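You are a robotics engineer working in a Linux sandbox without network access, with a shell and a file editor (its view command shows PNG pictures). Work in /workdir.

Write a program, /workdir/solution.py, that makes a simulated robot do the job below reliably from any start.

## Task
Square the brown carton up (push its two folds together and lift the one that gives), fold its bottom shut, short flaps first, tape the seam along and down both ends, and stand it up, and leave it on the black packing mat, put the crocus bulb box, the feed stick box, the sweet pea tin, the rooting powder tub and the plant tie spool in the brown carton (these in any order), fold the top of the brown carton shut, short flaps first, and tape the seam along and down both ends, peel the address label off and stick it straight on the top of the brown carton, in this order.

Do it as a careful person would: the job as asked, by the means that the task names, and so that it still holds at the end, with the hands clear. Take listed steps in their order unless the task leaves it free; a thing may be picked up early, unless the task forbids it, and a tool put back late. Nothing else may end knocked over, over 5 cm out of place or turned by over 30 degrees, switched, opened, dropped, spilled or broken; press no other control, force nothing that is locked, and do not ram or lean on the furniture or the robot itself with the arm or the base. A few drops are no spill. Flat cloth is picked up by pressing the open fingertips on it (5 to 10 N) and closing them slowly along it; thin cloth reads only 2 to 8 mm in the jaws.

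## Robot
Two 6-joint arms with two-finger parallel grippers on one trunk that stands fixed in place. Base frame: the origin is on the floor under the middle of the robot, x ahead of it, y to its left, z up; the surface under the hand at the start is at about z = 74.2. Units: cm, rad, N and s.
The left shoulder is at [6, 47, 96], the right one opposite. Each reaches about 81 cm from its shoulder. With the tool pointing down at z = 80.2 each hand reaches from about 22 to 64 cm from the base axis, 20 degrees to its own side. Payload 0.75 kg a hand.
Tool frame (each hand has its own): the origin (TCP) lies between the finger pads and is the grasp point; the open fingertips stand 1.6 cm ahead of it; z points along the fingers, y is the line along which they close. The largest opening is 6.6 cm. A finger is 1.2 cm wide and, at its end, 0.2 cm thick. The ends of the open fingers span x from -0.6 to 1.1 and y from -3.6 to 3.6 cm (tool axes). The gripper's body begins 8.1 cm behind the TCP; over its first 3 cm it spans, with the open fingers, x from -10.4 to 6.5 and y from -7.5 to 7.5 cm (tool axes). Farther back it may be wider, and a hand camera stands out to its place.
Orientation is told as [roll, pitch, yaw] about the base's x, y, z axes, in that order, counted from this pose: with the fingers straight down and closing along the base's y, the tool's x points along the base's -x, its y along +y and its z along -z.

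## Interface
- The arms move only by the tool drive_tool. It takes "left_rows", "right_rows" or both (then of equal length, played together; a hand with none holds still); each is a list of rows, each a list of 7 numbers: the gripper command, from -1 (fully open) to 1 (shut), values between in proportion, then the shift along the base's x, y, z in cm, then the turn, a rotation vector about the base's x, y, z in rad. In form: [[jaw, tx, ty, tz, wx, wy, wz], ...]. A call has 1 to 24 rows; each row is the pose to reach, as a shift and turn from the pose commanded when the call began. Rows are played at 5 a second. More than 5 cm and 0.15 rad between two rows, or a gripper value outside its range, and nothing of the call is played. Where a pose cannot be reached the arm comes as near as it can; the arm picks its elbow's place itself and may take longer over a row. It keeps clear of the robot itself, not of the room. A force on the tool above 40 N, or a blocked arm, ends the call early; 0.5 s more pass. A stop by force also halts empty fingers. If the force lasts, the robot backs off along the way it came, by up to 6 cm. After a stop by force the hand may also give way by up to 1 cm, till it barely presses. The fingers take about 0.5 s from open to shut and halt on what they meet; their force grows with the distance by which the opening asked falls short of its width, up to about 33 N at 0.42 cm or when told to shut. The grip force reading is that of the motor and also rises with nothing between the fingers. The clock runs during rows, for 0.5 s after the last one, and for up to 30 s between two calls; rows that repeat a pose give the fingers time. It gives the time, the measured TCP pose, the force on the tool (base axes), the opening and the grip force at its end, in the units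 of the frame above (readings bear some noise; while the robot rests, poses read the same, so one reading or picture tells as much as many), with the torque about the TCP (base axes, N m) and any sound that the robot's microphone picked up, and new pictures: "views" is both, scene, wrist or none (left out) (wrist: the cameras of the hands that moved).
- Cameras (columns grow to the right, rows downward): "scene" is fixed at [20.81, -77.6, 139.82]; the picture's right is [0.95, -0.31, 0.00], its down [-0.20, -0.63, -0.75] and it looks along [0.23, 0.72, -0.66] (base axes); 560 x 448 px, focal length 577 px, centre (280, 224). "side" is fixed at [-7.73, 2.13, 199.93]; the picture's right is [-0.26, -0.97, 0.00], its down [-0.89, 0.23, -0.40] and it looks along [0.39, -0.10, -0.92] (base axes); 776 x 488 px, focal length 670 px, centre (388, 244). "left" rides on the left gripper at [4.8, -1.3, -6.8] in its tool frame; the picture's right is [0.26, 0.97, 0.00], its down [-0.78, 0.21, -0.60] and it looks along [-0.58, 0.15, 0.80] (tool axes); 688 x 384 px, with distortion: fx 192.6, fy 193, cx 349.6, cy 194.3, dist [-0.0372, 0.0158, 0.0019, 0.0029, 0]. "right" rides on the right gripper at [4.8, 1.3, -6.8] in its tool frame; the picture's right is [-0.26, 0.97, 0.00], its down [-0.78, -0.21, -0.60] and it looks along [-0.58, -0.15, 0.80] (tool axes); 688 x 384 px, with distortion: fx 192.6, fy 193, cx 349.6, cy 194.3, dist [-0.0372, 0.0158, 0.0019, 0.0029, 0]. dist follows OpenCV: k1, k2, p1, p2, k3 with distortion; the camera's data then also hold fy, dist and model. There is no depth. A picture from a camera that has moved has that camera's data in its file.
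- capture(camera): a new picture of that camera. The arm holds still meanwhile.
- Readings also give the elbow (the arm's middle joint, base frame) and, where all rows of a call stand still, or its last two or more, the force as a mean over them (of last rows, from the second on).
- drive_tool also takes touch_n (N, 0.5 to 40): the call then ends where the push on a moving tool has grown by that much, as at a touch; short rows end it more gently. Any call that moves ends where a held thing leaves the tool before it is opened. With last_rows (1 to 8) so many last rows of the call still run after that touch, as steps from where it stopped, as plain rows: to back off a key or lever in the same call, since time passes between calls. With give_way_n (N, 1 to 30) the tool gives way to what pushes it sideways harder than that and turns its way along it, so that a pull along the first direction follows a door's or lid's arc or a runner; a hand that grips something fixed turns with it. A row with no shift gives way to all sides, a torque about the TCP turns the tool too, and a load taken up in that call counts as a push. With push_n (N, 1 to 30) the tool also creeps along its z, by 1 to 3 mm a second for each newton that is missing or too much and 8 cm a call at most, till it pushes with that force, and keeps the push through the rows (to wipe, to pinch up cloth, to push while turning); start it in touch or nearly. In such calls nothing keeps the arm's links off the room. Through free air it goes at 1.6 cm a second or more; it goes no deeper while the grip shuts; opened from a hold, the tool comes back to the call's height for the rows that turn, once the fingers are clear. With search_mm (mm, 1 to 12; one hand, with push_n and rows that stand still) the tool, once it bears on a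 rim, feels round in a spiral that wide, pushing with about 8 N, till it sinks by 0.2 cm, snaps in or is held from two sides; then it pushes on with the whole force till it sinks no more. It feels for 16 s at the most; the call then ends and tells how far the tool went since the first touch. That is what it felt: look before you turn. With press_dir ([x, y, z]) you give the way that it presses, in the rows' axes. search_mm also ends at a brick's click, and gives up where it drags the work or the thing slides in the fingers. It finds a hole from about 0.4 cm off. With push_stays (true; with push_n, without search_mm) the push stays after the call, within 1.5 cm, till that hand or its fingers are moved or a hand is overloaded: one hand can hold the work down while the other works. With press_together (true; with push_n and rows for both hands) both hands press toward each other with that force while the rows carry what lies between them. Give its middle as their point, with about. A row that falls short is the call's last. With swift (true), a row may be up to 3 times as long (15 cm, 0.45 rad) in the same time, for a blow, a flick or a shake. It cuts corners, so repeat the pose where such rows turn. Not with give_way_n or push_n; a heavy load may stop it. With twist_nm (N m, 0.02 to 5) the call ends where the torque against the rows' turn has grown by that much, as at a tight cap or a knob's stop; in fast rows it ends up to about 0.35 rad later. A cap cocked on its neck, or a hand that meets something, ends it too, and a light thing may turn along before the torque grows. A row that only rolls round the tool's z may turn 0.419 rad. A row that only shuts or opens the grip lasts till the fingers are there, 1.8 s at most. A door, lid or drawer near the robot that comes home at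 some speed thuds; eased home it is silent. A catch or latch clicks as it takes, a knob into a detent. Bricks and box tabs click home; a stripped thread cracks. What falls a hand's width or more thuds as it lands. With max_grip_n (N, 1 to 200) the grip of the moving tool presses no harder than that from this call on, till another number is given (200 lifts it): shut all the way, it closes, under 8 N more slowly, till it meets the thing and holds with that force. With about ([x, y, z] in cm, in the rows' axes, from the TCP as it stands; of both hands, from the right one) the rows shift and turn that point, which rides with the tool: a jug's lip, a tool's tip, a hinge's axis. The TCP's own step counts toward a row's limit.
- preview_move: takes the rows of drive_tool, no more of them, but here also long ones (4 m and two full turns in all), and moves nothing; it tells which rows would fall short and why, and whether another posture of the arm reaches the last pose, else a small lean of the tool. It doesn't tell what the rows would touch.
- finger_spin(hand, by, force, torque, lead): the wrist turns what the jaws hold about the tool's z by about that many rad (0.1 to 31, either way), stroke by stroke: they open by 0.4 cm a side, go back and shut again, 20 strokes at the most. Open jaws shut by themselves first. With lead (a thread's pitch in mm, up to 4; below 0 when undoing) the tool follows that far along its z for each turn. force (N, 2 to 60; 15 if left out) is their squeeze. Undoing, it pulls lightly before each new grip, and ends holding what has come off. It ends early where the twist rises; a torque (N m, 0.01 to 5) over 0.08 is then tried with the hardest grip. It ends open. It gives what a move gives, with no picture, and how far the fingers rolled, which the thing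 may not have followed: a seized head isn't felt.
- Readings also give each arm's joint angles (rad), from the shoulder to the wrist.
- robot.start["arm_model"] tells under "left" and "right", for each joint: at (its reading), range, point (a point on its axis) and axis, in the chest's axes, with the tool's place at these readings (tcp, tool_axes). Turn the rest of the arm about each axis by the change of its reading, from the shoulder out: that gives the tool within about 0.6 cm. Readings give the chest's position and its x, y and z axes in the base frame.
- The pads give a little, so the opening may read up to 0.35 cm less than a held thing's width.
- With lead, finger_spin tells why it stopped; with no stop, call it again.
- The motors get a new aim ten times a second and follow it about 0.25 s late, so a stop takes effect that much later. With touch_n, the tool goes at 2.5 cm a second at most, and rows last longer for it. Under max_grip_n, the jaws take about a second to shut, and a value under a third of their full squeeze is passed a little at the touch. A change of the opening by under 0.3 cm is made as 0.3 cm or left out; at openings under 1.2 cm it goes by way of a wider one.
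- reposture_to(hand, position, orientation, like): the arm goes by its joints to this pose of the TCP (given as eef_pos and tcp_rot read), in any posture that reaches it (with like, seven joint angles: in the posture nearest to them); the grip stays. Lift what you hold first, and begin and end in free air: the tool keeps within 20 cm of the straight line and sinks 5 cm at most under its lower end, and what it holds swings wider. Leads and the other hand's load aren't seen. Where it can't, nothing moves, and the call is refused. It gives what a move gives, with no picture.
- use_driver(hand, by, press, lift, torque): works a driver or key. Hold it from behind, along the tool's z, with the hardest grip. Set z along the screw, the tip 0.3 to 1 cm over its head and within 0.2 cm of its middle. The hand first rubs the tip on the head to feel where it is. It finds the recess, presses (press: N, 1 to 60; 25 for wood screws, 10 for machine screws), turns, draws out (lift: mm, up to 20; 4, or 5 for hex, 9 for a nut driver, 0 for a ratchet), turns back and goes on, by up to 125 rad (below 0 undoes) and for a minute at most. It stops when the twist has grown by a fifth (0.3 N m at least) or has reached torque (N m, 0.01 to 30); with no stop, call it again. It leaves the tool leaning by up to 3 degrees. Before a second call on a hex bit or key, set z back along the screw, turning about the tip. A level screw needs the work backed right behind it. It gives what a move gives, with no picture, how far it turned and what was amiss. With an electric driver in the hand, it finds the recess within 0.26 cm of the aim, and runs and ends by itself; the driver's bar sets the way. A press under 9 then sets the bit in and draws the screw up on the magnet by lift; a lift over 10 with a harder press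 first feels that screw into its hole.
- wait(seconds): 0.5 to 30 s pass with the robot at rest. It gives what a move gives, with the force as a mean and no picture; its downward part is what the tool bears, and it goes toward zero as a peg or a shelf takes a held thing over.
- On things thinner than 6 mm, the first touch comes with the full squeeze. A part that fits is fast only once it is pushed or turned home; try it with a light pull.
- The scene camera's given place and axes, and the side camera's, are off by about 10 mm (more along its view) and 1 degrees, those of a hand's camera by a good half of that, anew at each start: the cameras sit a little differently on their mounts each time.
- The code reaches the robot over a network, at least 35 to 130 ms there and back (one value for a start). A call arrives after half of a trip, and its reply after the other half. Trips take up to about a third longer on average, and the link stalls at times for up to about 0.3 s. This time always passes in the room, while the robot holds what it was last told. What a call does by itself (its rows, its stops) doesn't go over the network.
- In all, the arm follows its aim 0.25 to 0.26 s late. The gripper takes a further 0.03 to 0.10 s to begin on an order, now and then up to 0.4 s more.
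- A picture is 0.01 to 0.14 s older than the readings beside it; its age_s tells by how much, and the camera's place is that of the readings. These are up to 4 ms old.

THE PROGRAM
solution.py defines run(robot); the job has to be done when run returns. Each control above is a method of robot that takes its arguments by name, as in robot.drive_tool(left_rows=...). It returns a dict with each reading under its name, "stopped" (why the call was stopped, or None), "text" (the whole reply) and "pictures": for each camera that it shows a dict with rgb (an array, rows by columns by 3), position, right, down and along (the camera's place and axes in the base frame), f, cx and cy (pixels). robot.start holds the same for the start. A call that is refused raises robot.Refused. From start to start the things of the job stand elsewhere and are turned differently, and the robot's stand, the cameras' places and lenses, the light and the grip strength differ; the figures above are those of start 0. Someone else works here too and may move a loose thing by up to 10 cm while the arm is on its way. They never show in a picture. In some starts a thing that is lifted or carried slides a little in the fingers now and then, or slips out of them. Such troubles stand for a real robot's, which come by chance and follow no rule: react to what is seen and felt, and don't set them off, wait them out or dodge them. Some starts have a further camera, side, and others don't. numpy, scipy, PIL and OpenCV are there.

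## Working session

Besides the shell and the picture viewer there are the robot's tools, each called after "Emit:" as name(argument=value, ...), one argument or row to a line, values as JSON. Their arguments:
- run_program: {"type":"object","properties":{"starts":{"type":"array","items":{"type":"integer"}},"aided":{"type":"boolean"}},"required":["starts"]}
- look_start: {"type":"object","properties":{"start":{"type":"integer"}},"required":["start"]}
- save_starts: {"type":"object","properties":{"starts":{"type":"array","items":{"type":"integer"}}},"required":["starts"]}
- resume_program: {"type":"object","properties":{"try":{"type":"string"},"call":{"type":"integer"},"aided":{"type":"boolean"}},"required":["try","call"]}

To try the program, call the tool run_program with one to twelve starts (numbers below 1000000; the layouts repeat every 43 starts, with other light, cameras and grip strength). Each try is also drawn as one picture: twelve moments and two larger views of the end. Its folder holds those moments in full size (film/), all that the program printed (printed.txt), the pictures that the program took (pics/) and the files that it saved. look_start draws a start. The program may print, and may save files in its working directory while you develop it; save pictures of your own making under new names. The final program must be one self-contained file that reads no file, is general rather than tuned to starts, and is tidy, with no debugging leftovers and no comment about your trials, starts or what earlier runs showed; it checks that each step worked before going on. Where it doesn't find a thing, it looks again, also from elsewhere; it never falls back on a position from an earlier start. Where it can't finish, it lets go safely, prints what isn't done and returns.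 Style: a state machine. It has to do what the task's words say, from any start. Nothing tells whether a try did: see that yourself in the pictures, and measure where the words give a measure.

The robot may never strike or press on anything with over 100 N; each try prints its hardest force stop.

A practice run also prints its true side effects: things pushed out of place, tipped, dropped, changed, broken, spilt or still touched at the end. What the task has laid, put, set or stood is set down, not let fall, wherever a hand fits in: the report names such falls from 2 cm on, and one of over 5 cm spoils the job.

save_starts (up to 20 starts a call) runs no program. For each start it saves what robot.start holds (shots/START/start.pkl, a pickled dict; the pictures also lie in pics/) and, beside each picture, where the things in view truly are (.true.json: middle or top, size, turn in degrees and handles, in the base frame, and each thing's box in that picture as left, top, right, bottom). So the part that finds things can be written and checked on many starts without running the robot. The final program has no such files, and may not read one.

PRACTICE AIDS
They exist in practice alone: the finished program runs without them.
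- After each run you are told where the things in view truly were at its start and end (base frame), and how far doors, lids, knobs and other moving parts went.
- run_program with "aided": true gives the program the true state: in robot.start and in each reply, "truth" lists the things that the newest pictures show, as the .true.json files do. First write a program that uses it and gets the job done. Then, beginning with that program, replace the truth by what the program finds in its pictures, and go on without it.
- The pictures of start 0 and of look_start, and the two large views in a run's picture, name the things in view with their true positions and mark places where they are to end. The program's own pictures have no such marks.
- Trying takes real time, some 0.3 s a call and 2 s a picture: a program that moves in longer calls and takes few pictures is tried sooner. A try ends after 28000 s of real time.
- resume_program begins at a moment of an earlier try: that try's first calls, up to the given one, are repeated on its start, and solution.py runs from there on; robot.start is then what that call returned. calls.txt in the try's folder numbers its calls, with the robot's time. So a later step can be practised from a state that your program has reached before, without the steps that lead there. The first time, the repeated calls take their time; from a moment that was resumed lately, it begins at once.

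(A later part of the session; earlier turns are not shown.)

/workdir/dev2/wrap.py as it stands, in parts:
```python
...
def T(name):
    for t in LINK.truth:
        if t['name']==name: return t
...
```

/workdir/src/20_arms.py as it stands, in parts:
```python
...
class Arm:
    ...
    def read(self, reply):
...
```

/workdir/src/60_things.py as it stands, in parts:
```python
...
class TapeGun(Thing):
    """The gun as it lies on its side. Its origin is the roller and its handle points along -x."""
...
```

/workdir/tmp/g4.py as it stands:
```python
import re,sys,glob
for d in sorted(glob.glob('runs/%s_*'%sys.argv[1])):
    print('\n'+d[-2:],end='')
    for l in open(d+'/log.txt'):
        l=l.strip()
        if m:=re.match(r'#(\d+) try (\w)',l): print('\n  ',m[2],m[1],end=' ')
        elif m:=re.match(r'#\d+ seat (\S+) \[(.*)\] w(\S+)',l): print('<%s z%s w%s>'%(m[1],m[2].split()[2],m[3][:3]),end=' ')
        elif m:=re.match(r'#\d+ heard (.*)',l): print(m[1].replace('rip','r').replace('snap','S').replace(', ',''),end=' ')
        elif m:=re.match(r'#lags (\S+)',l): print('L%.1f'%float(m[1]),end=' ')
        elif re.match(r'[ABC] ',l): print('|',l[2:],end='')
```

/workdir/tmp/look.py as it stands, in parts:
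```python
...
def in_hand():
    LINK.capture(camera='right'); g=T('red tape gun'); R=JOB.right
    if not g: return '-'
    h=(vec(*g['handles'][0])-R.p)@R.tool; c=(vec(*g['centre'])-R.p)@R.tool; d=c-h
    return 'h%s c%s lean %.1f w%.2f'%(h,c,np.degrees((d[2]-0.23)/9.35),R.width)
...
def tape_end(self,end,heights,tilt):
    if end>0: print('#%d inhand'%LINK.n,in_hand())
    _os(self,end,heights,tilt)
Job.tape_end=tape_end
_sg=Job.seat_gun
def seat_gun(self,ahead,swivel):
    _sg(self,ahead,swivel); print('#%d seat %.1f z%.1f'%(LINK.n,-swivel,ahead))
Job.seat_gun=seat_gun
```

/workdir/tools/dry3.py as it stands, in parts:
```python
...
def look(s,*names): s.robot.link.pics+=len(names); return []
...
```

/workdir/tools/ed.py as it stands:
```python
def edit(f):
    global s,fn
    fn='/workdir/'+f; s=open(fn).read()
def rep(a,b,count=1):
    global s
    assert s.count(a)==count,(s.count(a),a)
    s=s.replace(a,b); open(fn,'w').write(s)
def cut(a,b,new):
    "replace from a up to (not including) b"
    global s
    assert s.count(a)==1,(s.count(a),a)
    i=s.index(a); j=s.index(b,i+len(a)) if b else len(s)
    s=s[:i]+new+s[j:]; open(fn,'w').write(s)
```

View /workdir/tmp/a.png

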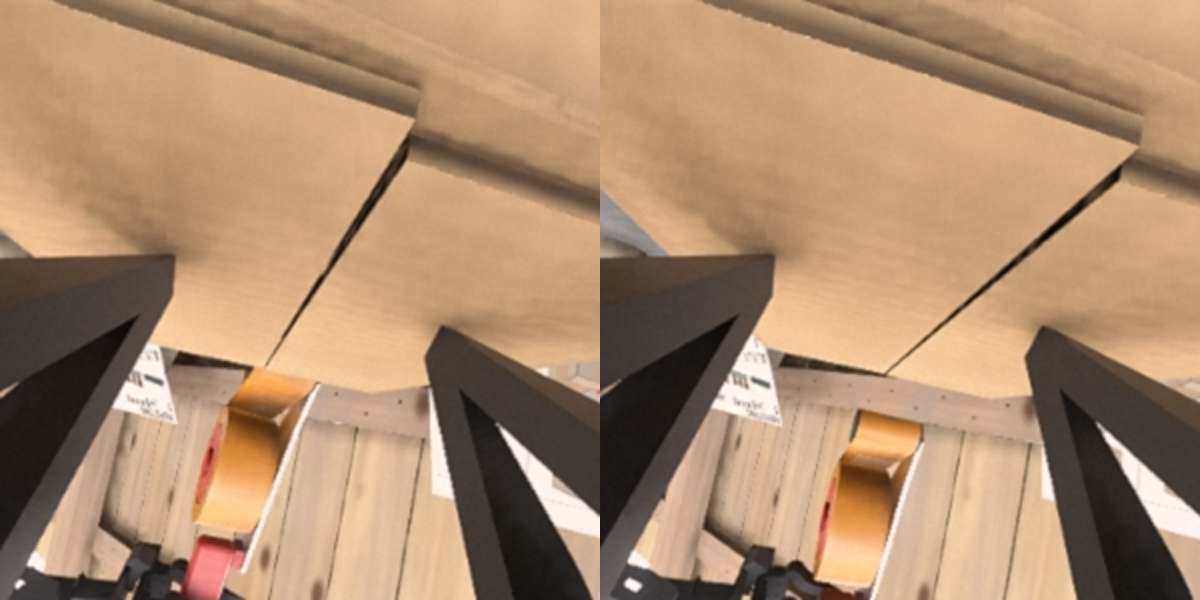

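```bash
cd /workdir && python3 tmp/g4.py 196 | grep -v '^ *A' | cut -c1-150
```

```text
57
   B 162 <0.1 z-1.4 w1.8> L12.4 r r <1.2 z-1.6 w1.8> r rr rrr r <-0.8 z-2. w1.8> L13.1 r r S | ok
   C 244 <10.3 z-2.6 w1.8> L12.7 r | not stick to an end wallS 
   B 405 <5.6 z-1.7 w1.9> L12.4 r r <5.7 z-1.8 w1.8> r Srr r | not stick along the seamS 
66
   B 170 <-0.5 z-1.3 w2.0> L12.4 r r <-0.5 z-1.3 w2.0> r rr rrrr r <-1.5 z-1.1 w2.0> L13.1 r S | ok
   C 254 <-2.5 z-1.8 w1.8> L12.4 r r <-3.6 z-1.6 w1.8> rr rrrr r <-4.7 z-1.5 w1.8> L13.1 r S | ok
   B 428 <-0.8 z-2. w1.8> L12.1 r r <-1.1 z-2. w1.8> rr rrrr r <-2.4 z-1.8 w1.8> L13.1 r S | ok
67
   B 114 <2.0 z-1.5 w1.9> L12.4 r r <0.9 z-1.5 w1.9> r rr rrrr r <-0.2 z-1.3 w1.9> L13.4 r S | ok
   C 195 <-1.7 z-1.8 w1.8> L12.1 r r r <-2.5 z-1.7 w1.8> rr rrrr r <-3.7 z-1.6 w1.8> L13.4 r S | ok
   B 368 <6.5 z-2.5 w2.3> L12.4 r r <7.0 z-2.5 w1.8> r r rrrr r <4.1 z-2.4 w1.7> L14.0 r S | ok
69
   C 119 <-2.0 z-1.9 w1.8> L12.1 r r <-2.9 z-1.8 w1.8> r rr rrr r <-4.6 z-1.1 w1.8> L13.1 r S | ok
   B 297 <-1.5 z-1.7 w1.8> L12.4 r r <-1.4 z-1.7 w1.8> r rr rrrr r <-3.9 z-1. w1.8> L13.4 r S | ok
   C 381 <-0.0 z-0.9 w2.1> L11.5 r r <-0.5 z-0.9 w2.1> rr rrrr <-1.7 z-0.2 w2.1> L11.9 r r S | ok
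70
   B 196 <0.5 z-2.1 w1.8> L12.1 r r <0.7 z-2.1 w1.8> r rr r rrr r <0.2 z-2.2 w1.8> L13.1 r S | ok
   C 280 <-1.2 z-2.7 w1.7> L12.4 r r <-1.5 z-2.6 w1.7> r rr rrrr r <-2.4 z-2.7 w1.7> L13.4 r S | ok
   B 451 <-0.8 z-2.2 w1.8> L12.1 r r <-0.5 z-2.2 w1.8> r r rrrr r <-0.9 z-2.2 w1.8> L13.1 r S | ok
71
   C 187 <-1.3 z-2.2 w1.8> L12.1 r r <-2.0 z-2.1 w1.8> r r r rrr r <-2.9 z-2. w1.8> L13.1 r S | ok
   B 363 <-0.2 z-2. w1.8> L12.1 r r <0.6 z-2.1 w1.8> r rr rrrr r <-1.2 z-2.1 w1.8> L13.1 r S | ok
   C 448 <-1.8 z-2.2 w1.8> L11.8 r r <0.2 z-2.6 w1.8> r rr rrr r <-1.8 z-2.3 w1.8> L13.1 r S | ok
72
   B 243 <-0.6 z-2.2 w1.8> L12.1 r | the tape does not catchS 
   C 315 <0.0 z-2. w1.9> L12.4 r r <0.5 z-2. w1.9> r rr rrr r <-4.1 z-1.7 w1.9> L13.4 rr S | ok
73
   C 159 <-1.0 z-2.3 w1.8> L12.4 r r <-0.8 z-2.3 w1.8> r rr r rrr r <-3.5 z-2. w1.8> L13.1 r S | ok
   B 327 <-0.5 z-2.3 w1.8> L12.4 r r <-0.4 z-2.4 w1.8> r r rrrr r <-2.7 z-2.1 w1.8> L13.1 r r S | ok
   C 411 <-1.0 z-2.3 w1.8> L12.1 r r <-0.9 z-2.3 w1.8> r rr rrr r <-5.0 z-1.9 w1.8> L12.8 r S | ok
74
   B 263 <-0.7 z-1.9 w1.8> L12.1 r r <0.3 z-2. w1.8> r rr rrr r <-3.4 z-1.4 w1.8> L13.4 r S | ok
   C 355 <-0.8 z-2. w1.8> L12.1 r r r <-0.1 z-2. w1.8> r rr rrr r <-3.0 z-1.6 w1.8> L13.4 r S | ok
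75
   B 130 <-2.7 z-0.2 w2.1> L12.1 r r <-4.5 z-0.1 w2.1> r rr rrr r <-6.7 z-0.1 w2.1> L12.8 r S | ok
   C 217 <-1.5 z-1.7 w1.8> L12.1 r r <-1.0 z-1.7 w1.8> r rr rrrr r <-2.7 z-2. w1.8> L13.1 r S | ok
   B 390 <-3.8 z-0.6 w2.0> r L12.1 | the tape does not catchS 
77
   B 148 <-1.4 z-0.7 w2.1> L11.8 r r <-2.3 z-0.6 w2.1> rr rrrr <-3.6 z-0.2 w2.1> L12.2 r S | ok
   C 238 <-2.5 z-1.5 w2.0> L12.1 r r <-3.6 z-1.4 w2.0> r rr r rrr r <-6.3 z-0.8 w2.0> L13.1 rr S | okthud 
   B 419 <-3.4 z-1.5 w1.9> L12.4 r r <-4.1 z-1.4 w1.9> r rr rrr r <-7.2 z-0.8 w1.9> L13.1 r r S | ok
78
   C 159 <-1.0 z-2.2 w1.8> L12.4 r r <-0.8 z-2.2 w1.8> r rr rrrr r <-3.5 z-1.4 w1.8> L13.1 rr S | ok
   B 330 <-0.7 z-2.3 w1.8> L12.4 r r <-0.9 z-2.2 w1.8> r rr r rrr r <-3.6 z-1.4 w1.8> L13.4 r S | ok
   C 412 <0.8 z-2.3 w2.0> L12.7 | the tape does not catchr S 
```

```bash
cd /workdir && cat > tmp/e.py <<'EOF'
exec(open('tools/ed.py').read())
edit('tmp/look.py')
rep("""Job.seat_gun=seat_gun
""","""Job.seat_gun=seat_gun
_seat=TapeGun.seat
def seat(views,arm):
    r=_seat(views,arm); print('#%d looked %.1f z%.1f'%(LINK.n,-r[1],r[0]),in_hand())
    out=[]
    for v in views:
        d=dict(vars(v)); d['rgb']=cv2.imencode('.png',v.rgb)[1]; d['open']=np.packbits(v.open); d['inside']=np.packbits(v.inside); d['colours']=None; d['arms']=None; out.append(d)
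    pickle.dump(('s','C',out,T('red tape gun'),arm.p,arm.tool,JOB.carton.pose,JOB.carton.rim,arm.width),open('seat%03d.pkl'%LINK.n,'wb'))
    return r
TapeGun.seat=staticmethod(seat)
""")
rep("""    if end>0: print('#%d inhand'%LINK.n,in_hand())
""","""    if end<0: print('#%d inhand'%LINK.n,in_hand())
""")
rep("""    _sg(self,ahead,swivel); print('#%d seat %.1f z%.1f'%(LINK.n,-swivel,ahead))""","    _sg(self,ahead,swivel)")
EOF
python3 tmp/e.py; ./mk QUIET=1 SIDE=1 tmp/look.py
```

```text
(no output)
```

Emit:
run_program(
  starts=[79,80,81,82,66,67,69,70,71,72,73,74],
  aided=true,
)

```text
start 79: the program ran to its end; ended at 1201 s after 712 calls; force stops 0; side effects: none; picture: runs/198_start79/film.png
truly, at the start (base frame, cm): brown carton middle [35.0, -3.2, 74.4], turned -81.0 degrees; black packing mat top [43.5, -12.0, 74.2], turned 90.0 degrees; crocus bulb box middle [35.4, 14.9, 76.0], turned 157.0 degrees; brown carton inside top [30.6, -3.9, 82.0], turned -81.0 degrees; feed stick box middle [52.8, 25.2, 75.2], turned -72.0 degrees; sweet pea tin middle [51.0, 12.7, 75.2], turned -90.0 degrees; rooting powder tub middle [60.0, -11.6, 76.1], turned 49.0 degrees; plant tie spool middle [61.1, -3.5, 76.1], turned -57.0 degrees; address label middle [65.3, -24.4, 81.5], turned -79.0 degrees; brown carton back wall middle [37.2, -18.1, 75.3], turned to 178.0 degrees (shut 90.0, open 0.0); brown carton back bottom flap middle [28.4, -19.4, 75.3], turned to 0.0 degrees (shut 90.0, open 0.0); brown carton right bottom flap middle [29.3, -22.8, 74.6], turned to -0.0 degrees (shut 90.0, open 0.0); brown carton right wall middle [37.7, -21.6, 74.6], turned to 2.0 degrees (shut 90.0, open 0.0); brown carton left wall middle [34.5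, 0.2, 75.0], turned to 2.0 degrees (shut 90.0, open 0.0); brown carton front bottom flap middle [26.2, -4.6, 74.4], turned to 0.0 degrees (shut 90.0, open 0.0); brown carton back top flap middle [46.0, -16.7, 75.3], turned to 0.0 degrees (shut 90.0, open 0.0)
truly, at the end (base frame, cm): brown carton middle [45.3, -9.3, 79.4], turned -165.0 degrees; black packing mat top [43.5, -12.0, 74.2], turned 90.0 degrees; address label middle [43.2, -1.9, 84.7], turned -74.0 degrees; brown carton right top flap middle [36.2, -3.8, 83.8], turned to 95.2 degrees (shut 90.0, open 0.0); brown carton right wall middle [32.5, -4.8, 79.4], turned to 89.6 degrees (shut 90.0, open 0.0); brown carton front top flap middle [44.3, -5.6, 84.5], turned to 90.5 degrees (shut 90.0, open 0.0); brown carton back top flap middle [42.3, 1.8, 84.5], turned to 90.5 degrees (shut 90.0, open 0.0); brown carton back wall middle [41.3, 5.5, 79.4], turned to 90.4 degrees (shut 90.0, open 0.0); brown carton left top flap middle [50.4, 0.0, 83.8], turned to 94.1 degrees (shut 90.0, open 0.0); hanging planter middle [62.0, 36.0, 121.1], turned 90.0 degrees; brown carton left wall middle [54.1, 1.0, 79.4], turned to 89.6 degrees (shut 90.0, open 0.0); red tape gun middle [45.0, -41.6, 76.9], turned -1.0 degrees; leaflet middle [77.9, 7.0, 87.3], turned -90.0 degrees
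truly, parts that move: brown carton back wall turns from 90 (shut) to 0 (open) degrees: 178 at the start, 45 to 178 on the way, 90.4 at the end; brown carton back bottom flap turns from 90 (shut) to 0 (open) degrees: 0 at the start, -1.6 to 90.8 on the way, 90 at the end; brown carton right bottom flap turns from 90 (shut) to 0 (open) degrees: -0 at the start, -0 to 155.9 on the way, 89.8 at the end; brown carton right wall turns from 90 (shut) to 0 (open) degrees: 2 at the start, 2 to 90.2 on the way, 89.6 at the end; brown carton left wall turns from 90 (shut) to 0 (open) degrees: 2 at the start, 2 to 135 on the way, 89.6 at the end; brown carton front bottom flap turns from 90 (shut) to 0 (open) degrees: 0 at the start, 0 to 90.7 on the way, 90.1 at the end; brown carton back top flap turns from 90 (shut) to 0 (open) degrees: 0 at the start, -67.1 to 90.6 on the way, 90.5 at the end; brown carton right top flap turns from 90 (shut) to 0 (open) degrees: -0 at the start, -0 to 159.4 on the way, 95.2 at the end
16:03:09 end #712 t1201 real 1150

start 80: the program ran to its end; ended at 1127 s after 652 calls; force stops 0; side effects: none; picture: runs/198_start80/film.png
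truly, at the start (base frame, cm): brown carton middle [37.5, -10.4, 74.4], turned -93.0 degrees; black packing mat top [38.5, -12.0, 74.2], turned 90.0 degrees; crocus bulb box middle [38.4, 30.0, 76.0], turned -127.0 degrees; brown carton inside top [33.0, -10.2, 82.0], turned -93.0 degrees; feed stick box middle [41.0, 17.9, 75.2], turned -88.0 degrees; sweet pea tin middle [55.4, 24.9, 75.1], turned 88.0 degrees; rooting powder tub middle [50.6, 13.8, 76.0], turned -79.0 degrees; plant tie spool middle [55.0, -10.4, 76.1], turned 97.0 degrees; address label middle [58.3, -24.0, 81.5], turned -90.0 degrees; brown carton back bottom flap middle [27.9, -25.0, 75.3], turned to 0.0 degrees (shut 90.0, open 0.0); tube plug middle [49.6, 59.4, 74.7], turned -90.0 degrees; brown carton back wall middle [36.8, -25.4, 75.3], turned to 178.0 degrees (shut 90.0, open 0.0); brown carton front bottom flap middle [28.6, -10.0, 74.4], turned to 0.0 degrees (shut 90.0, open 0.0); brown carton left bottom flap middle [29.1, -6.5, 75.0], turned to 0.0 degrees (shut 90.0, open 0.0); brown carton left wall middle [37.6, -6.9, 75.0], turned to 2.0 degrees (shut 90.0, open 0.0); brown carton back top flap middle [45.6, -25.8, 75.3], turned to 0.0 degrees (shut 90.0, open 0.0)
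truly, at the end (base frame, cm): brown carton middle [40.6, -8.0, 79.4], turned -164.0 degrees; address label middle [38.0, -0.7, 84.7], turned -74.0 degrees; brown carton right top flap middle [31.1, -2.6, 83.9], turned to 92.5 degrees (shut 90.0, open 0.0); brown carton right wall middle [27.4, -3.7, 79.4], turned to 87.4 degrees (shut 90.0, open 0.0); brown carton front top flap middle [39.6, -4.3, 84.5], turned to 90.3 degrees (shut 90.0, open 0.0); brown carton back top flap middle [36.8, 2.9, 84.5], turned to 90.3 degrees (shut 90.0, open 0.0); brown carton back wall middle [35.8, 6.6, 79.4], turned to 92.6 degrees (shut 90.0, open 0.0); brown carton left top flap middle [45.3, 1.1, 83.9], turned to 93.9 degrees (shut 90.0, open 0.0); brown carton left wall middle [49.0, 2.3, 79.4], turned to 87.4 degrees (shut 90.0, open 0.0); hanging planter middle [57.0, 36.0, 121.1], turned 90.0 degrees; label feeder middle [60.9, -24.0, 77.7], turned -90.0 degrees
truly, parts that move: brown carton back bottom flap turns from 90 (shut) to 0 (open) degrees: 0 at the start, -2.3 to 90.5 on the way, 90 at the end; brown carton back wall turns from 90 (shut) to 0 (open) degrees: 178 at the start, 45.3 to 178 on the way, 92.6 at the end; brown carton front bottom flap turns from 90 (shut) to 0 (open) degrees: 0 at the start, 0 to 90.4 on the way, 90 at the end; brown carton left bottom flap turns from 90 (shut) to 0 (open) degrees: 0 at the start, 0 to 158 on the way, 89.7 at the end; brown carton left wall turns from 90 (shut) to 0 (open) degrees: 2 at the start, 2 to 134.7 on the way, 87.4 at the end; brown carton back top flap turns from 90 (shut) to 0 (open) degrees: 0 at the start, -71.9 to 90.4 on the way, 90.3 at the end; brown carton front top flap turns from 90 (shut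) to 0 (open) degrees: 0 at the start, -72.5 to 90.4 on the way, 90.3 at the end; brown carton right wall turns from 90 (shut) to 0 (open) degrees: 2 at the start, 2 to 134.7 on the way, 87.4 at the end
16:03:10 end #652 t1127 real 1140

start 81: the program ran to its end; ended at 1289 s after 743 calls; force stops 0; side effects: none; picture: runs/198_start81/film.png
truly, at the start (base frame, cm): brown carton middle [38.5, 0.5, 74.4], turned -90.0 degrees; black packing mat top [38.5, -7.0, 74.2], turned 90.0 degrees; crocus bulb box middle [42.2, 19.1, 76.1], turned 167.0 degrees; brown carton inside top [34.0, 0.5, 82.0], turned -90.0 degrees; feed stick box middle [40.1, 32.0, 75.2], turned 94.0 degrees; sweet pea tin middle [56.8, 1.0, 75.2], turned -118.0 degrees; rooting powder tub middle [51.4, 30.5, 76.0], turned -148.0 degrees; plant tie spool middle [54.8, 9.7, 76.2], turned -179.0 degrees; address label middle [61.5, -17.0, 81.5], turned -90.0 degrees; hanging planter middle [57.0, 41.0, 121.1], turned 90.0 degrees; brown carton back bottom flap middle [29.6, -14.5, 75.3], turned to 0.0 degrees (shut 90.0, open 0.0); brown carton back wall middle [38.5, -14.5, 75.3], turned to 178.0 degrees (shut 90.0, open 0.0); brown carton left wall middle [38.5, 4.0, 75.0], turned to 2.0 degrees (shut 90.0, open 0.0); brown carton left top flap middle [47.0, 4.0, 75.0], turned to 0.0 degrees (shut 90.0, open 0.0); brown carton front bottom flap middle [29.6, 0.5, 74.4], turned to 0.0 degrees (shut 90.0, open 0.0); brown carton left bottom flap middle [30.0, 4.0, 75.0], turned to 0.0 degrees (shut 90.0, open 0.0)
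truly, at the end (base frame, cm): brown carton middle [40.1, -3.4, 79.4], turned -165.0 degrees; black packing mat top [38.5, -7.0, 74.2], turned 90.0 degrees; address label middle [37.8, 3.8, 84.7], turned -74.0 degrees; brown carton right top flap middle [30.6, 2.2, 84.0], turned to 92.3 degrees (shut 90.0, open 0.0); brown carton right wall middle [26.9, 1.0, 79.4], turned to 87.4 degrees (shut 90.0, open 0.0); brown carton front top flap middle [39.1, 0.3, 84.5], turned to 90.2 degrees (shut 90.0, open 0.0); brown carton back top flap middle [36.4, 7.6, 84.5], turned to 90.3 degrees (shut 90.0, open 0.0); brown carton back wall middle [35.4, 11.3, 79.4], turned to 92.6 degrees (shut 90.0, open 0.0); brown carton left top flap middle [44.9, 5.8, 83.9], turned to 93.2 degrees (shut 90.0, open 0.0); hanging planter middle [57.0, 41.0, 121.1], turned 90.0 degrees; brown carton left wall middle [48.5, 6.9, 79.4], turned to 87.4 degrees (shut 90.0, open 0.0); leaflet middle [72.9, 12.0, 87.3], turned -90.0 degrees; red tape gun middle [43.2, -36.2, 76.9], turned 5.0 degrees
truly, parts that move: brown carton back bottom flap turns from 90 (shut) to 0 (open) degrees: 0 at the start, -1 to 90.4 on the way, 90 at the end; brown carton back wall turns from 90 (shut) to 0 (open) degrees: 178 at the start, 45 to 178 on the way, 92.6 at the end; brown carton left wall turns from 90 (shut) to 0 (open) degrees: 2 at the start, 2 to 135 on the way, 87.4 at the end; brown carton left top flap turns from 90 (shut) to 0 (open) degrees: 0 at the start, -0.2 to 157.5 on the way, 93.2 at the end; brown carton front bottom flap turns from 90 (shut) to 0 (open) degrees: 0 at the start, 0 to 90.4 on the way, 90 at the end; brown carton left bottom flap turns from 90 (shut) to 0 (open) degrees: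 0 at the start, 0 to 160.1 on the way, 89.7 at the end; brown carton back top flap turns from 90 (shut) to 0 (open) degrees: 0 at the start, -73.3 to 90.4 on the way, 90.3 at the end; brown carton right bottom flap turns from 90 (shut) to 0 (open) degrees: -0 at the start, -0 to 158.7 on the way, 89.7 at the end
16:03:29 seal: the tape is not cut in one piece
 end #743 t1289 real 1238

start 82: the program ran to its end; ended at 1236 s after 708 calls; force stops 0; side effects: none; picture: runs/198_start82/film.png
truly, at the start (base frame, cm): brown carton middle [38.5, -4.5, 74.4], turned -90.0 degrees; black packing mat top [38.5, -12.0, 74.2], turned 90.0 degrees; crocus bulb box middle [29.9, 13.2, 76.1], turned -117.0 degrees; brown carton inside top [34.0, -4.5, 82.0], turned -90.0 degrees; feed stick box middle [39.8, 20.6, 75.2], turned 112.0 degrees; sweet pea tin middle [48.8, 16.5, 75.1], turned -87.0 degrees; rooting powder tub middle [57.8, 16.1, 76.0], turned -44.0 degrees; plant tie spool middle [56.0, -9.6, 76.1], turned -110.0 degrees; address label middle [61.5, -22.0, 81.5], turned -90.0 degrees; brown carton back bottom flap middle [29.6, -19.5, 75.3], turned to 0.0 degrees (shut 90.0, open 0.0); brown carton back wall middle [38.5, -19.5, 75.3], turned to 178.0 degrees (shut 90.0, open 0.0); hanging planter middle [57.0, 36.0, 121.1], turned 90.0 degrees; brown carton front bottom flap middle [29.6, -4.5, 74.4], turned to 0.0 degrees (shut 90.0, open 0.0); brown carton left bottom flap middle [30.0, -1.0, 75.0], turned to 0.0 degrees (shut 90.0, open 0.0); brown carton left wall middle [38.5, -1.0, 75.0], turned to 2.0 degrees (shut 90.0, open 0.0); brown carton back top flap middle [47.4, -19.5, 75.3], turned to 0.0 degrees (shut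 90.0, open 0.0)
truly, at the end (base frame, cm): brown carton middle [40.3, -9.2, 79.4], turned -165.0 degrees; address label middle [37.8, -2.3, 84.7], turned -76.0 degrees; brown carton right top flap middle [30.8, -3.6, 84.0], turned to 91.9 degrees (shut 90.0, open 0.0); brown carton right wall middle [27.2, -4.7, 79.4], turned to 87.4 degrees (shut 90.0, open 0.0); brown carton front top flap middle [39.3, -5.5, 84.5], turned to 90.2 degrees (shut 90.0, open 0.0); brown carton back top flap middle [36.7, 1.8, 84.5], turned to 90.3 degrees (shut 90.0, open 0.0); brown carton back wall middle [35.7, 5.5, 79.4], turned to 92.6 degrees (shut 90.0, open 0.0); brown carton left top flap middle [45.1, -0.1, 84.1], turned to 90.1 degrees (shut 90.0, open 0.0); hanging planter middle [57.0, 36.0, 121.1], turned 90.0 degrees; brown carton left wall middle [48.8, 1.0, 79.4], turned to 87.4 degrees (shut 90.0, open 0.0); leaflet middle [72.9, 7.0, 87.3], turned -90.0 degrees; red tape gun middle [43.2, -41.2, 76.9], turned 1.0 degrees
truly, parts that move: brown carton back bottom flap turns from 90 (shut) to 0 (open) degrees: 0 at the start, -1.5 to 90.4 on the way, 90 at the end; brown carton back wall turns from 90 (shut) to 0 (open) degrees: 178 at the start, 45 to 178 on the way, 92.6 at the end; brown carton front bottom flap turns from 90 (shut) to 0 (open) degrees: 0 at the start, 0 to 90.4 on the way, 90 at the end; brown carton left bottom flap turns from 90 (shut) to 0 (open) degrees: 0 at the start, 0 to 161.4 on the way, 89.7 at the end; brown carton left wall turns from 90 (shut) to 0 (open) degrees: 2 at the start, 2 to 135 on the way, 87.4 at the end; brown carton back top flap turns from 90 (shut) to 0 (open) degrees: 0 at the start, -72.8 to 90.4 on the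 way, 90.3 at the end; brown carton left top flap turns from 90 (shut) to 0 (open) degrees: 0 at the start, -0.3 to 156.9 on the way, 90.1 at the end; brown carton right bottom flap turns from 90 (shut) to 0 (open) degrees: -0 at the start, -0 to 156.7 on the way, 89.7 at the end
16:03:09 pack: the sweet pea tin is not in the hand
 pack: the sweet pea tin has moved
 end #708 t1236 real 1182

start 66: the program ran to its end; ended at 1161 s after 667 calls; force stops 0; side effects: none; picture: runs/198_start66/film.png
truly, at the start (base frame, cm): brown carton middle [34.7, -6.2, 74.4], turned -78.0 degrees; black packing mat top [38.5, -12.0, 74.2], turned 90.0 degrees; crocus bulb box middle [30.6, 19.0, 76.0], turned -150.0 degrees; brown carton inside top [30.4, -7.1, 82.0], turned -78.0 degrees; feed stick box middle [45.1, 19.2, 75.2], turned -166.0 degrees; sweet pea tin middle [56.6, 16.6, 75.1], turned -12.0 degrees; rooting powder tub middle [57.7, -2.6, 76.0], turned 9.0 degrees; plant tie spool middle [57.1, 5.5, 76.0], turned -124.0 degrees; address label middle [65.5, -24.3, 81.5], turned -94.0 degrees; brown carton left wall middle [34.0, -2.7, 75.0], turned to 2.0 degrees (shut 90.0, open 0.0); brown carton back bottom flap middle [29.2, -22.7, 75.3], turned to 0.0 degrees (shut 90.0, open 0.0); brown carton back wall middle [37.9, -20.8, 75.3], turned to 178.0 degrees (shut 90.0, open 0.0); brown carton left top flap middle [42.3, -0.9, 75.0], turned to 0.0 degrees (shut 90.0, open 0.0); brown carton front bottom flap middle [26.0, -8.0, 74.4], turned to 0.0 degrees (shut 90.0, open 0.0); brown carton left bottom flap middle [25.7, -4.5, 75.0], turned to 0.0 degrees (shut 90.0, open 0.0); brown carton right bottom flap middle [30.3, -26.0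, 74.6], turned to -0.0 degrees (shut 90.0, open 0.0)
truly, at the end (base frame, cm): brown carton middle [40.6, -8.1, 79.4], turned -165.0 degrees; black packing mat top [38.5, -12.0, 74.2], turned 90.0 degrees; address label middle [38.3, -0.8, 84.7], turned -75.0 degrees; brown carton right top flap middle [31.2, -2.4, 83.8], turned to 94.9 degrees (shut 90.0, open 0.0); brown carton right wall middle [27.5, -3.5, 79.4], turned to 87.4 degrees (shut 90.0, open 0.0); brown carton front top flap middle [39.7, -4.4, 84.5], turned to 90.3 degrees (shut 90.0, open 0.0); brown carton back top flap middle [37.1, 2.9, 84.5], turned to 90.4 degrees (shut 90.0, open 0.0); brown carton back wall middle [36.1, 6.6, 79.4], turned to 92.6 degrees (shut 90.0, open 0.0); brown carton left top flap middle [45.6, 1.0, 83.8], turned to 94.6 degrees (shut 90.0, open 0.0); hanging planter middle [57.0, 36.0, 121.1], turned 90.0 degrees; brown carton left wall middle [49.2, 2.1, 79.4], turned to 87.4 degrees (shut 90.0, open 0.0); leaflet middle [72.9, 7.0, 87.3], turned -90.0 degrees; red tape gun middle [44.2, -39.8, 76.9], turned 19.0 degrees
truly, parts that move: brown carton left wall turns from 90 (shut) to 0 (open) degrees: 2 at the start, 2 to 135 on the way, 87.4 at the end; brown carton back bottom flap turns from 90 (shut) to 0 (open) degrees: 0 at the start, -2 to 90.5 on the way, 90 at the end; brown carton back wall turns from 90 (shut) to 0 (open) degrees: 178 at the start, 45 to 178 on the way, 92.6 at the end; brown carton left top flap turns from 90 (shut) to 0 (open) degrees: 0 at the start, -0.1 to 159.2 on the way, 94.6 at the end; brown carton front bottom flap turns from 90 (shut) to 0 (open) degrees: 0 at the start, 0 to 90.4 on the way, 90 at the end; brown carton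 left bottom flap turns from 90 (shut) to 0 (open) degrees: 0 at the start, 0 to 157.9 on the way, 89.7 at the end; brown carton right bottom flap turns from 90 (shut) to 0 (open) degrees: -0 at the start, -0 to 159.6 on the way, 89.7 at the end; brown carton back top flap turns from 90 (shut) to 0 (open) degrees: 0 at the start, -72.5 to 90.5 on the way, 90.4 at the end
16:03:47 pack: the plant tie spool has moved
 end #667 t1161 real 1355

start 67: the program ran to its end; ended at 1136 s after 623 calls; force stops 0; side effects: none; picture: runs/198_start67/film.png
truly, at the start (base frame, cm): brown carton middle [37.5, -7.2, 74.4], turned -110.0 degrees; black packing mat top [38.5, -12.0, 74.2], turned 90.0 degrees; crocus bulb box middle [37.9, 27.1, 76.0], turned 179.0 degrees; brown carton inside top [33.3, -5.7, 82.0], turned -110.0 degrees; feed stick box middle [30.1, 16.7, 75.2], turned -48.0 degrees; sweet pea tin middle [42.8, 12.7, 75.2], turned 11.0 degrees; rooting powder tub middle [54.6, 14.7, 76.0], turned -57.0 degrees; plant tie spool middle [57.0, 7.0, 76.0], turned -80.0 degrees; address label middle [61.6, -22.2, 81.5], turned -86.0 degrees; hanging planter middle [57.0, 36.0, 121.1], turned 90.0 degrees; brown carton left bottom flap middle [30.7, -1.1, 75.0], turned to 0.0 degrees (shut 90.0, open 0.0); brown carton left wall middle [38.7, -3.9, 75.0], turned to 2.0 degrees (shut 90.0, open 0.0); brown carton front bottom flap middle [29.2, -4.2, 74.4], turned to 0.0 degrees (shut 90.0, open 0.0); brown carton back bottom flap middle [24.2, -18.4, 75.3], turned to 0.0 degrees (shut 90.0, open 0.0); brown carton back wall middle [32.5, -21.3, 75.3], turned to 178.0 degrees (shut 90.0, open 0.0); brown carton left top flap middle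 [46.7, -6.7, 75.0], turned to 0.0 degrees (shut 90.0, open 0.0)
truly, at the end (base frame, cm): brown carton middle [40.0, -8.3, 79.4], turned -164.0 degrees; black packing mat top [38.5, -12.0, 74.2], turned 90.0 degrees; address label middle [37.7, -1.3, 84.7], turned -75.0 degrees; brown carton right top flap middle [30.5, -2.8, 83.8], turned to 94.1 degrees (shut 90.0, open 0.0); brown carton right wall middle [26.9, -4.0, 79.4], turned to 87.4 degrees (shut 90.0, open 0.0); brown carton front top flap middle [39.0, -4.6, 84.5], turned to 90.3 degrees (shut 90.0, open 0.0); brown carton back top flap middle [36.3, 2.6, 84.5], turned to 90.4 degrees (shut 90.0, open 0.0); brown carton back wall middle [35.3, 6.3, 79.4], turned to 92.6 degrees (shut 90.0, open 0.0); brown carton left top flap middle [44.8, 0.8, 83.7], turned to 95.8 degrees (shut 90.0, open 0.0); hanging planter middle [57.0, 36.0, 121.1], turned 90.0 degrees; brown carton left wall middle [48.4, 2.0, 79.4], turned to 87.4 degrees (shut 90.0, open 0.0); leaflet middle [72.9, 7.0, 87.3], turned -90.0 degrees
truly, parts that move: brown carton left bottom flap turns from 90 (shut) to 0 (open) degrees: 0 at the start, 0 to 157.6 on the way, 89.7 at the end; brown carton left wall turns from 90 (shut) to 0 (open) degrees: 2 at the start, 2 to 135 on the way, 87.4 at the end; brown carton front bottom flap turns from 90 (shut) to 0 (open) degrees: 0 at the start, 0 to 90.4 on the way, 90 at the end; brown carton back bottom flap turns from 90 (shut) to 0 (open) degrees: 0 at the start, -1.7 to 90.5 on the way, 90 at the end; brown carton back wall turns from 90 (shut) to 0 (open) degrees: 178 at the start, 45 to 178 on the way, 92.6 at the end; brown carton left top flap turns from 90 (shut) to 0 (open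) degrees: 0 at the start, -0.1 to 160.7 on the way, 95.8 at the end; brown carton back top flap turns from 90 (shut) to 0 (open) degrees: 0 at the start, -73.3 to 90.4 on the way, 90.4 at the end; brown carton front top flap turns from 90 (shut) to 0 (open) degrees: 0 at the start, -69.7 to 90.5 on the way, 90.3 at the end
16:03:27 end #623 t1135 real 1133

start 69: the program ran to its end; ended at 1146 s after 640 calls; force stops 0; side effects: none; picture: runs/198_start69/film.png
truly, at the start (base frame, cm): brown carton middle [31.7, -5.8, 74.4], turned -89.0 degrees; black packing mat top [38.5, -7.0, 74.2], turned 90.0 degrees; crocus bulb box middle [32.5, 24.6, 76.0], turned -93.0 degrees; brown carton inside top [27.2, -5.8, 82.0], turned -89.0 degrees; feed stick box middle [40.8, 20.7, 75.2], turned -88.0 degrees; sweet pea tin middle [48.6, 19.0, 75.2], turned 94.0 degrees; rooting powder tub middle [42.3, 29.8, 76.0], turned -82.0 degrees; plant tie spool middle [57.8, 14.2, 76.0], turned 76.0 degrees; address label middle [61.5, -18.8, 81.5], turned -90.0 degrees; brown carton left wall middle [31.6, -2.3, 75.0], turned to 2.0 degrees (shut 90.0, open 0.0); brown carton left top flap middle [40.1, -2.1, 75.0], turned to 0.0 degrees (shut 90.0, open 0.0); brown carton front top flap middle [40.6, -5.6, 74.4], turned to 0.0 degrees (shut 90.0, open 0.0); brown carton left bottom flap middle [23.1, -2.4, 75.0], turned to 0.0 degrees (shut 90.0, open 0.0); brown carton front bottom flap middle [22.8, -5.9, 74.4], turned to 0.0 degrees (shut 90.0, open 0.0); brown carton back wall middle [31.9, -20.8, 75.3], turned to 178.0 degrees (shut 90.0, open 0.0); brown carton back top flap middle [40.8, -20.6, 75.3], turned to 0.0 degrees (shut 90.0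, open 0.0)
truly, at the end (base frame, cm): brown carton middle [41.0, -2.8, 79.4], turned -166.0 degrees; black packing mat top [38.5, -7.0, 74.2], turned 90.0 degrees; address label middle [38.9, 4.4, 84.7], turned -76.0 degrees; brown carton right top flap middle [31.6, 2.9, 83.8], turned to 94.1 degrees (shut 90.0, open 0.0); brown carton right wall middle [28.0, 1.8, 79.4], turned to 87.4 degrees (shut 90.0, open 0.0); brown carton front top flap middle [40.1, 0.9, 84.5], turned to 90.3 degrees (shut 90.0, open 0.0); brown carton back top flap middle [37.5, 8.3, 84.5], turned to 90.4 degrees (shut 90.0, open 0.0); brown carton back wall middle [36.6, 12.0, 79.4], turned to 92.6 degrees (shut 90.0, open 0.0); brown carton left top flap middle [46.0, 6.3, 83.9], turned to 93.1 degrees (shut 90.0, open 0.0); hanging planter middle [57.0, 41.0, 121.1], turned 90.0 degrees; brown carton left wall middle [49.6, 7.4, 79.4], turned to 87.4 degrees (shut 90.0, open 0.0); leaflet middle [72.9, 12.0, 87.3], turned -90.0 degrees
truly, parts that move: brown carton left wall turns from 90 (shut) to 0 (open) degrees: 2 at the start, 2 to 135 on the way, 87.4 at the end; brown carton left top flap turns from 90 (shut) to 0 (open) degrees: 0 at the start, -0.9 to 156.7 on the way, 93.1 at the end; brown carton front top flap turns from 90 (shut) to 0 (open) degrees: 0 at the start, -72 to 90.4 on the way, 90.3 at the end; brown carton left bottom flap turns from 90 (shut) to 0 (open) degrees: 0 at the start, 0 to 158.4 on the way, 89.7 at the end; brown carton front bottom flap turns from 90 (shut) to 0 (open) degrees: 0 at the start, 0 to 90.4 on the way, 90 at the end; brown carton back wall turns from 90 (shut) to 0 (open) degrees: 178 at the start, 45 to 178 on the way, 92.6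 at the end; brown carton back top flap turns from 90 (shut) to 0 (open) degrees: 0 at the start, -70.9 to 90.4 on the way, 90.4 at the end; brown carton right wall turns from 90 (shut) to 0 (open) degrees: 2 at the start, 2 to 135 on the way, 87.4 at the end
16:04:00 pack: the sweet pea tin has moved
 pack: the sweet pea tin has moved
 end #640 t1145 real 1116

start 70: the program ran to its end; ended at 232 s after 176 calls; force stops 0; side effects: hanging planter was pushed out of place; picture: runs/198_start70/film.png
truly, at the start (base frame, cm): brown carton middle [38.2, -14.9, 74.4], turned -71.0 degrees; black packing mat top [43.5, -17.0, 74.2], turned 90.0 degrees; crocus bulb box middle [35.9, 15.7, 76.0], turned -67.0 degrees; brown carton inside top [34.0, -16.4, 82.0], turned -71.0 degrees; feed stick box middle [50.1, 13.0, 75.2], turned -98.0 degrees; sweet pea tin middle [51.0, 26.1, 75.1], turned -5.0 degrees; rooting powder tub middle [61.8, -13.3, 76.0], turned 176.0 degrees; plant tie spool middle [62.1, -4.2, 76.0], turned 126.0 degrees; address label middle [64.9, -27.9, 81.5], turned -102.0 degrees; brown carton front bottom flap middle [29.8, -17.8, 74.4], turned to 0.0 degrees (shut 90.0, open 0.0); brown carton back wall middle [43.1, -29.0, 75.3], turned to 178.0 degrees (shut 90.0, open 0.0); brown carton left bottom flap middle [29.0, -14.4, 75.0], turned to 0.0 degrees (shut 90.0, open 0.0); brown carton back bottom flap middle [34.7, -32.0, 75.3], turned to 0.0 degrees (shut 90.0, open 0.0); brown carton left wall middle [37.0, -11.6, 75.0], turned to 2.0 degrees (shut 90.0, open 0.0); brown carton left top flap middle [45.0, -8.8, 75.0], turned to 0.0 degrees (shut 90.0, open 0.0); brown carton front top flap middle [46.6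, -12.0, 74.4], turned to 0.0 degrees (shut 90.0, open 0.0)
truly, at the end (base frame, cm): black packing mat top [43.5, -17.0, 74.2], turned 90.0 degrees; crocus bulb box middle [37.4, 29.4, 76.0], turned -29.0 degrees; brown carton inside top [34.0, -16.4, 82.0], turned -71.0 degrees; feed stick box middle [50.1, 13.0, 75.2], turned -98.0 degrees; sweet pea tin middle [51.0, 26.1, 75.1], turned -5.0 degrees; rooting powder tub middle [49.4, 35.4, 76.0], turned -109.0 degrees; plant tie spool middle [64.3, 0.9, 76.0], turned 131.0 degrees; address label middle [64.9, -27.9, 81.5], turned -102.0 degrees; brown carton back bottom flap middle [34.7, -32.0, 75.3], turned to 0.0 degrees (shut 90.0, open 0.0); brown carton back wall middle [43.1, -29.0, 75.3], turned to 178.0 degrees (shut 90.0, open 0.0); red tape gun middle [54.9, -46.3, 76.9], turned -2.0 degrees; tube plug middle [54.6, 54.4, 74.7], turned -90.0 degrees; brown carton front bottom flap middle [29.8, -17.8, 74.4], turned to 0.0 degrees (shut 90.0, open 0.0); brown carton right top flap middle [52.3, -29.6, 74.6], turned to -0.0 degrees (shut 90.0, open 0.0); brown carton back top flap middle [51.5, -26.1, 75.3], turned to 0.0 degrees (shut 90.0, open 0.0); brown carton left bottom flap middle [29.0, -14.4, 75.0], turned to 0.0 degrees (shut 90.0, open 0.0)
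truly, parts that move: brown carton front bottom flap turns from 90 (shut) to 0 (open) degrees: 0 at the start, 0 to 0 on the way, 0 at the end; brown carton back wall turns from 90 (shut) to 0 (open) degrees: 178 at the start, 178 to 178 on the way, 178 at the end; brown carton left bottom flap turns from 90 (shut) to 0 (open) degrees: 0 at the start, 0 to 0 on the way, 0 at the end; brown carton back bottom flap turns from 90 (shut) to 0 (open) degrees: 0 at the start, 0 to 0 on the way, 0 at the end; brown carton left wall turns from 90 (shut) to 0 (open) degrees: 2 at the start, 2 to 2 on the way, 2 at the end; brown carton left top flap turns from 90 (shut) to 0 (open) degrees: 0 at the start, 0 to 0 on the way, 0 at the end; brown carton front top flap turns from 90 (shut) to 0 (open) degrees: 0 at the start, 0 to 0 on the way, 0 at the end; brown carton back top flap turns from 90 (shut) to 0 (open) degrees: 0 at the start, 0 to 0 on the way, 0 at the end
16:03:03 make_room: the plant tie spool has moved
 make_room: no hand gets at the plant tie spool
 make_room: no hand gets at the plant tie spool
 make_room: no hand gets at the plant tie spool
 make_room: no hand gets at the plant tie spool
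 make_room: no hand gets at the plant tie spool
 make_room: no hand gets at the plant tie spool
 make_room: no hand gets at the plant tie spool
 make_room: no hand gets at the plant tie spool
 Traceback Failed it did not work in 8 tries [('step', 2182)]
 end #176 t232 real 349

start 71: the program ran to its end; ended at 1262 s after 709 calls; force stops 0; side effects: none; picture: runs/198_start71/film.png
truly, at the start (base frame, cm): brown carton middle [43.5, -9.5, 74.4], turned -90.0 degrees; black packing mat top [43.5, -17.0, 74.2], turned 90.0 degrees; crocus bulb box middle [31.9, 20.3, 76.0], turned -69.0 degrees; brown carton inside top [39.0, -9.5, 82.0], turned -90.0 degrees; feed stick box middle [44.4, 9.1, 75.3], turned 116.0 degrees; sweet pea tin middle [57.1, 16.1, 75.1], turned 92.0 degrees; rooting powder tub middle [59.9, 3.7, 76.1], turned -169.0 degrees; plant tie spool middle [61.6, -13.2, 76.0], turned 28.0 degrees; address label middle [66.5, -27.0, 81.5], turned -90.0 degrees; cream windowsill pot middle [46.0, -84.0, 79.0], turned -75.0 degrees; brown carton left bottom flap middle [35.0, -6.0, 75.0], turned to 0.0 degrees (shut 90.0, open 0.0); slate windowsill pot middle [45.5, -98.0, 79.0], turned -75.0 degrees; brown carton front bottom flap middle [34.6, -9.5, 74.4], turned to 0.0 degrees (shut 90.0, open 0.0); brown carton left wall middle [43.5, -6.0, 75.0], turned to 2.0 degrees (shut 90.0, open 0.0); terracotta windowsill pot middle [60.0, -84.0, 79.0], turned -75.0 degrees; brown carton left top flap middle [52.0, -6.0, 75.0], turned to 0.0 degrees (shut 90.0, open 0.0)
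truly, at the end (base frame, cm): brown carton middle [45.2, -13.9, 79.4], turned -165.0 degrees; black packing mat top [43.5, -17.0, 74.2], turned 90.0 degrees; address label middle [42.9, -6.7, 84.7], turned -75.0 degrees; brown carton right top flap middle [35.7, -8.4, 83.8], turned to 95.2 degrees (shut 90.0, open 0.0); brown carton right wall middle [32.0, -9.5, 79.4], turned to 87.5 degrees (shut 90.0, open 0.0); brown carton front top flap middle [44.2, -10.2, 84.5], turned to 90.3 degrees (shut 90.0, open 0.0); brown carton back top flap middle [41.5, -2.9, 84.5], turned to 90.4 degrees (shut 90.0, open 0.0); brown carton back wall middle [40.5, 0.7, 79.4], turned to 92.5 degrees (shut 90.0, open 0.0); brown carton left top flap middle [50.0, -4.8, 83.9], turned to 93.5 degrees (shut 90.0, open 0.0); hanging planter middle [62.0, 31.0, 121.1], turned 90.0 degrees; brown carton left wall middle [53.6, -3.7, 79.4], turned to 87.5 degrees (shut 90.0, open 0.0); red tape gun middle [48.0, -45.7, 76.9], turned 5.0 degrees; leaflet middle [77.9, 2.0, 87.3], turned -90.0 degrees
truly, parts that move: brown carton left bottom flap turns from 90 (shut) to 0 (open) degrees: 0 at the start, 0 to 157.3 on the way, 89.7 at the end; brown carton front bottom flap turns from 90 (shut) to 0 (open) degrees: 0 at the start, 0 to 90.4 on the way, 90 at the end; brown carton left wall turns from 90 (shut) to 0 (open) degrees: 2 at the start, 2 to 135 on the way, 87.5 at the end; brown carton left top flap turns from 90 (shut) to 0 (open) degrees: 0 at the start, -0.4 to 157 on the way, 93.5 at the end; brown carton back bottom flap turns from 90 (shut) to 0 (open) degrees: 0 at the start, -3.9 to 90.4 on the way, 90 at the end; brown carton right bottom flap turns from 90 (shut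) to 0 (open) degrees: -0 at the start, -0 to 154.6 on the way, 89.7 at the end; brown carton back wall turns from 90 (shut) to 0 (open) degrees: 178 at the start, 45 to 178 on the way, 92.5 at the end; brown carton right wall turns from 90 (shut) to 0 (open) degrees: 2 at the start, 2 to 135 on the way, 87.5 at the end
16:03:20 pack: the feed stick box has moved
 end #709 t1261 real 1199

start 72: the program ran to its end; ended at 1271 s after 726 calls; force stops 0; side effects: none; picture: runs/198_start72/film.png
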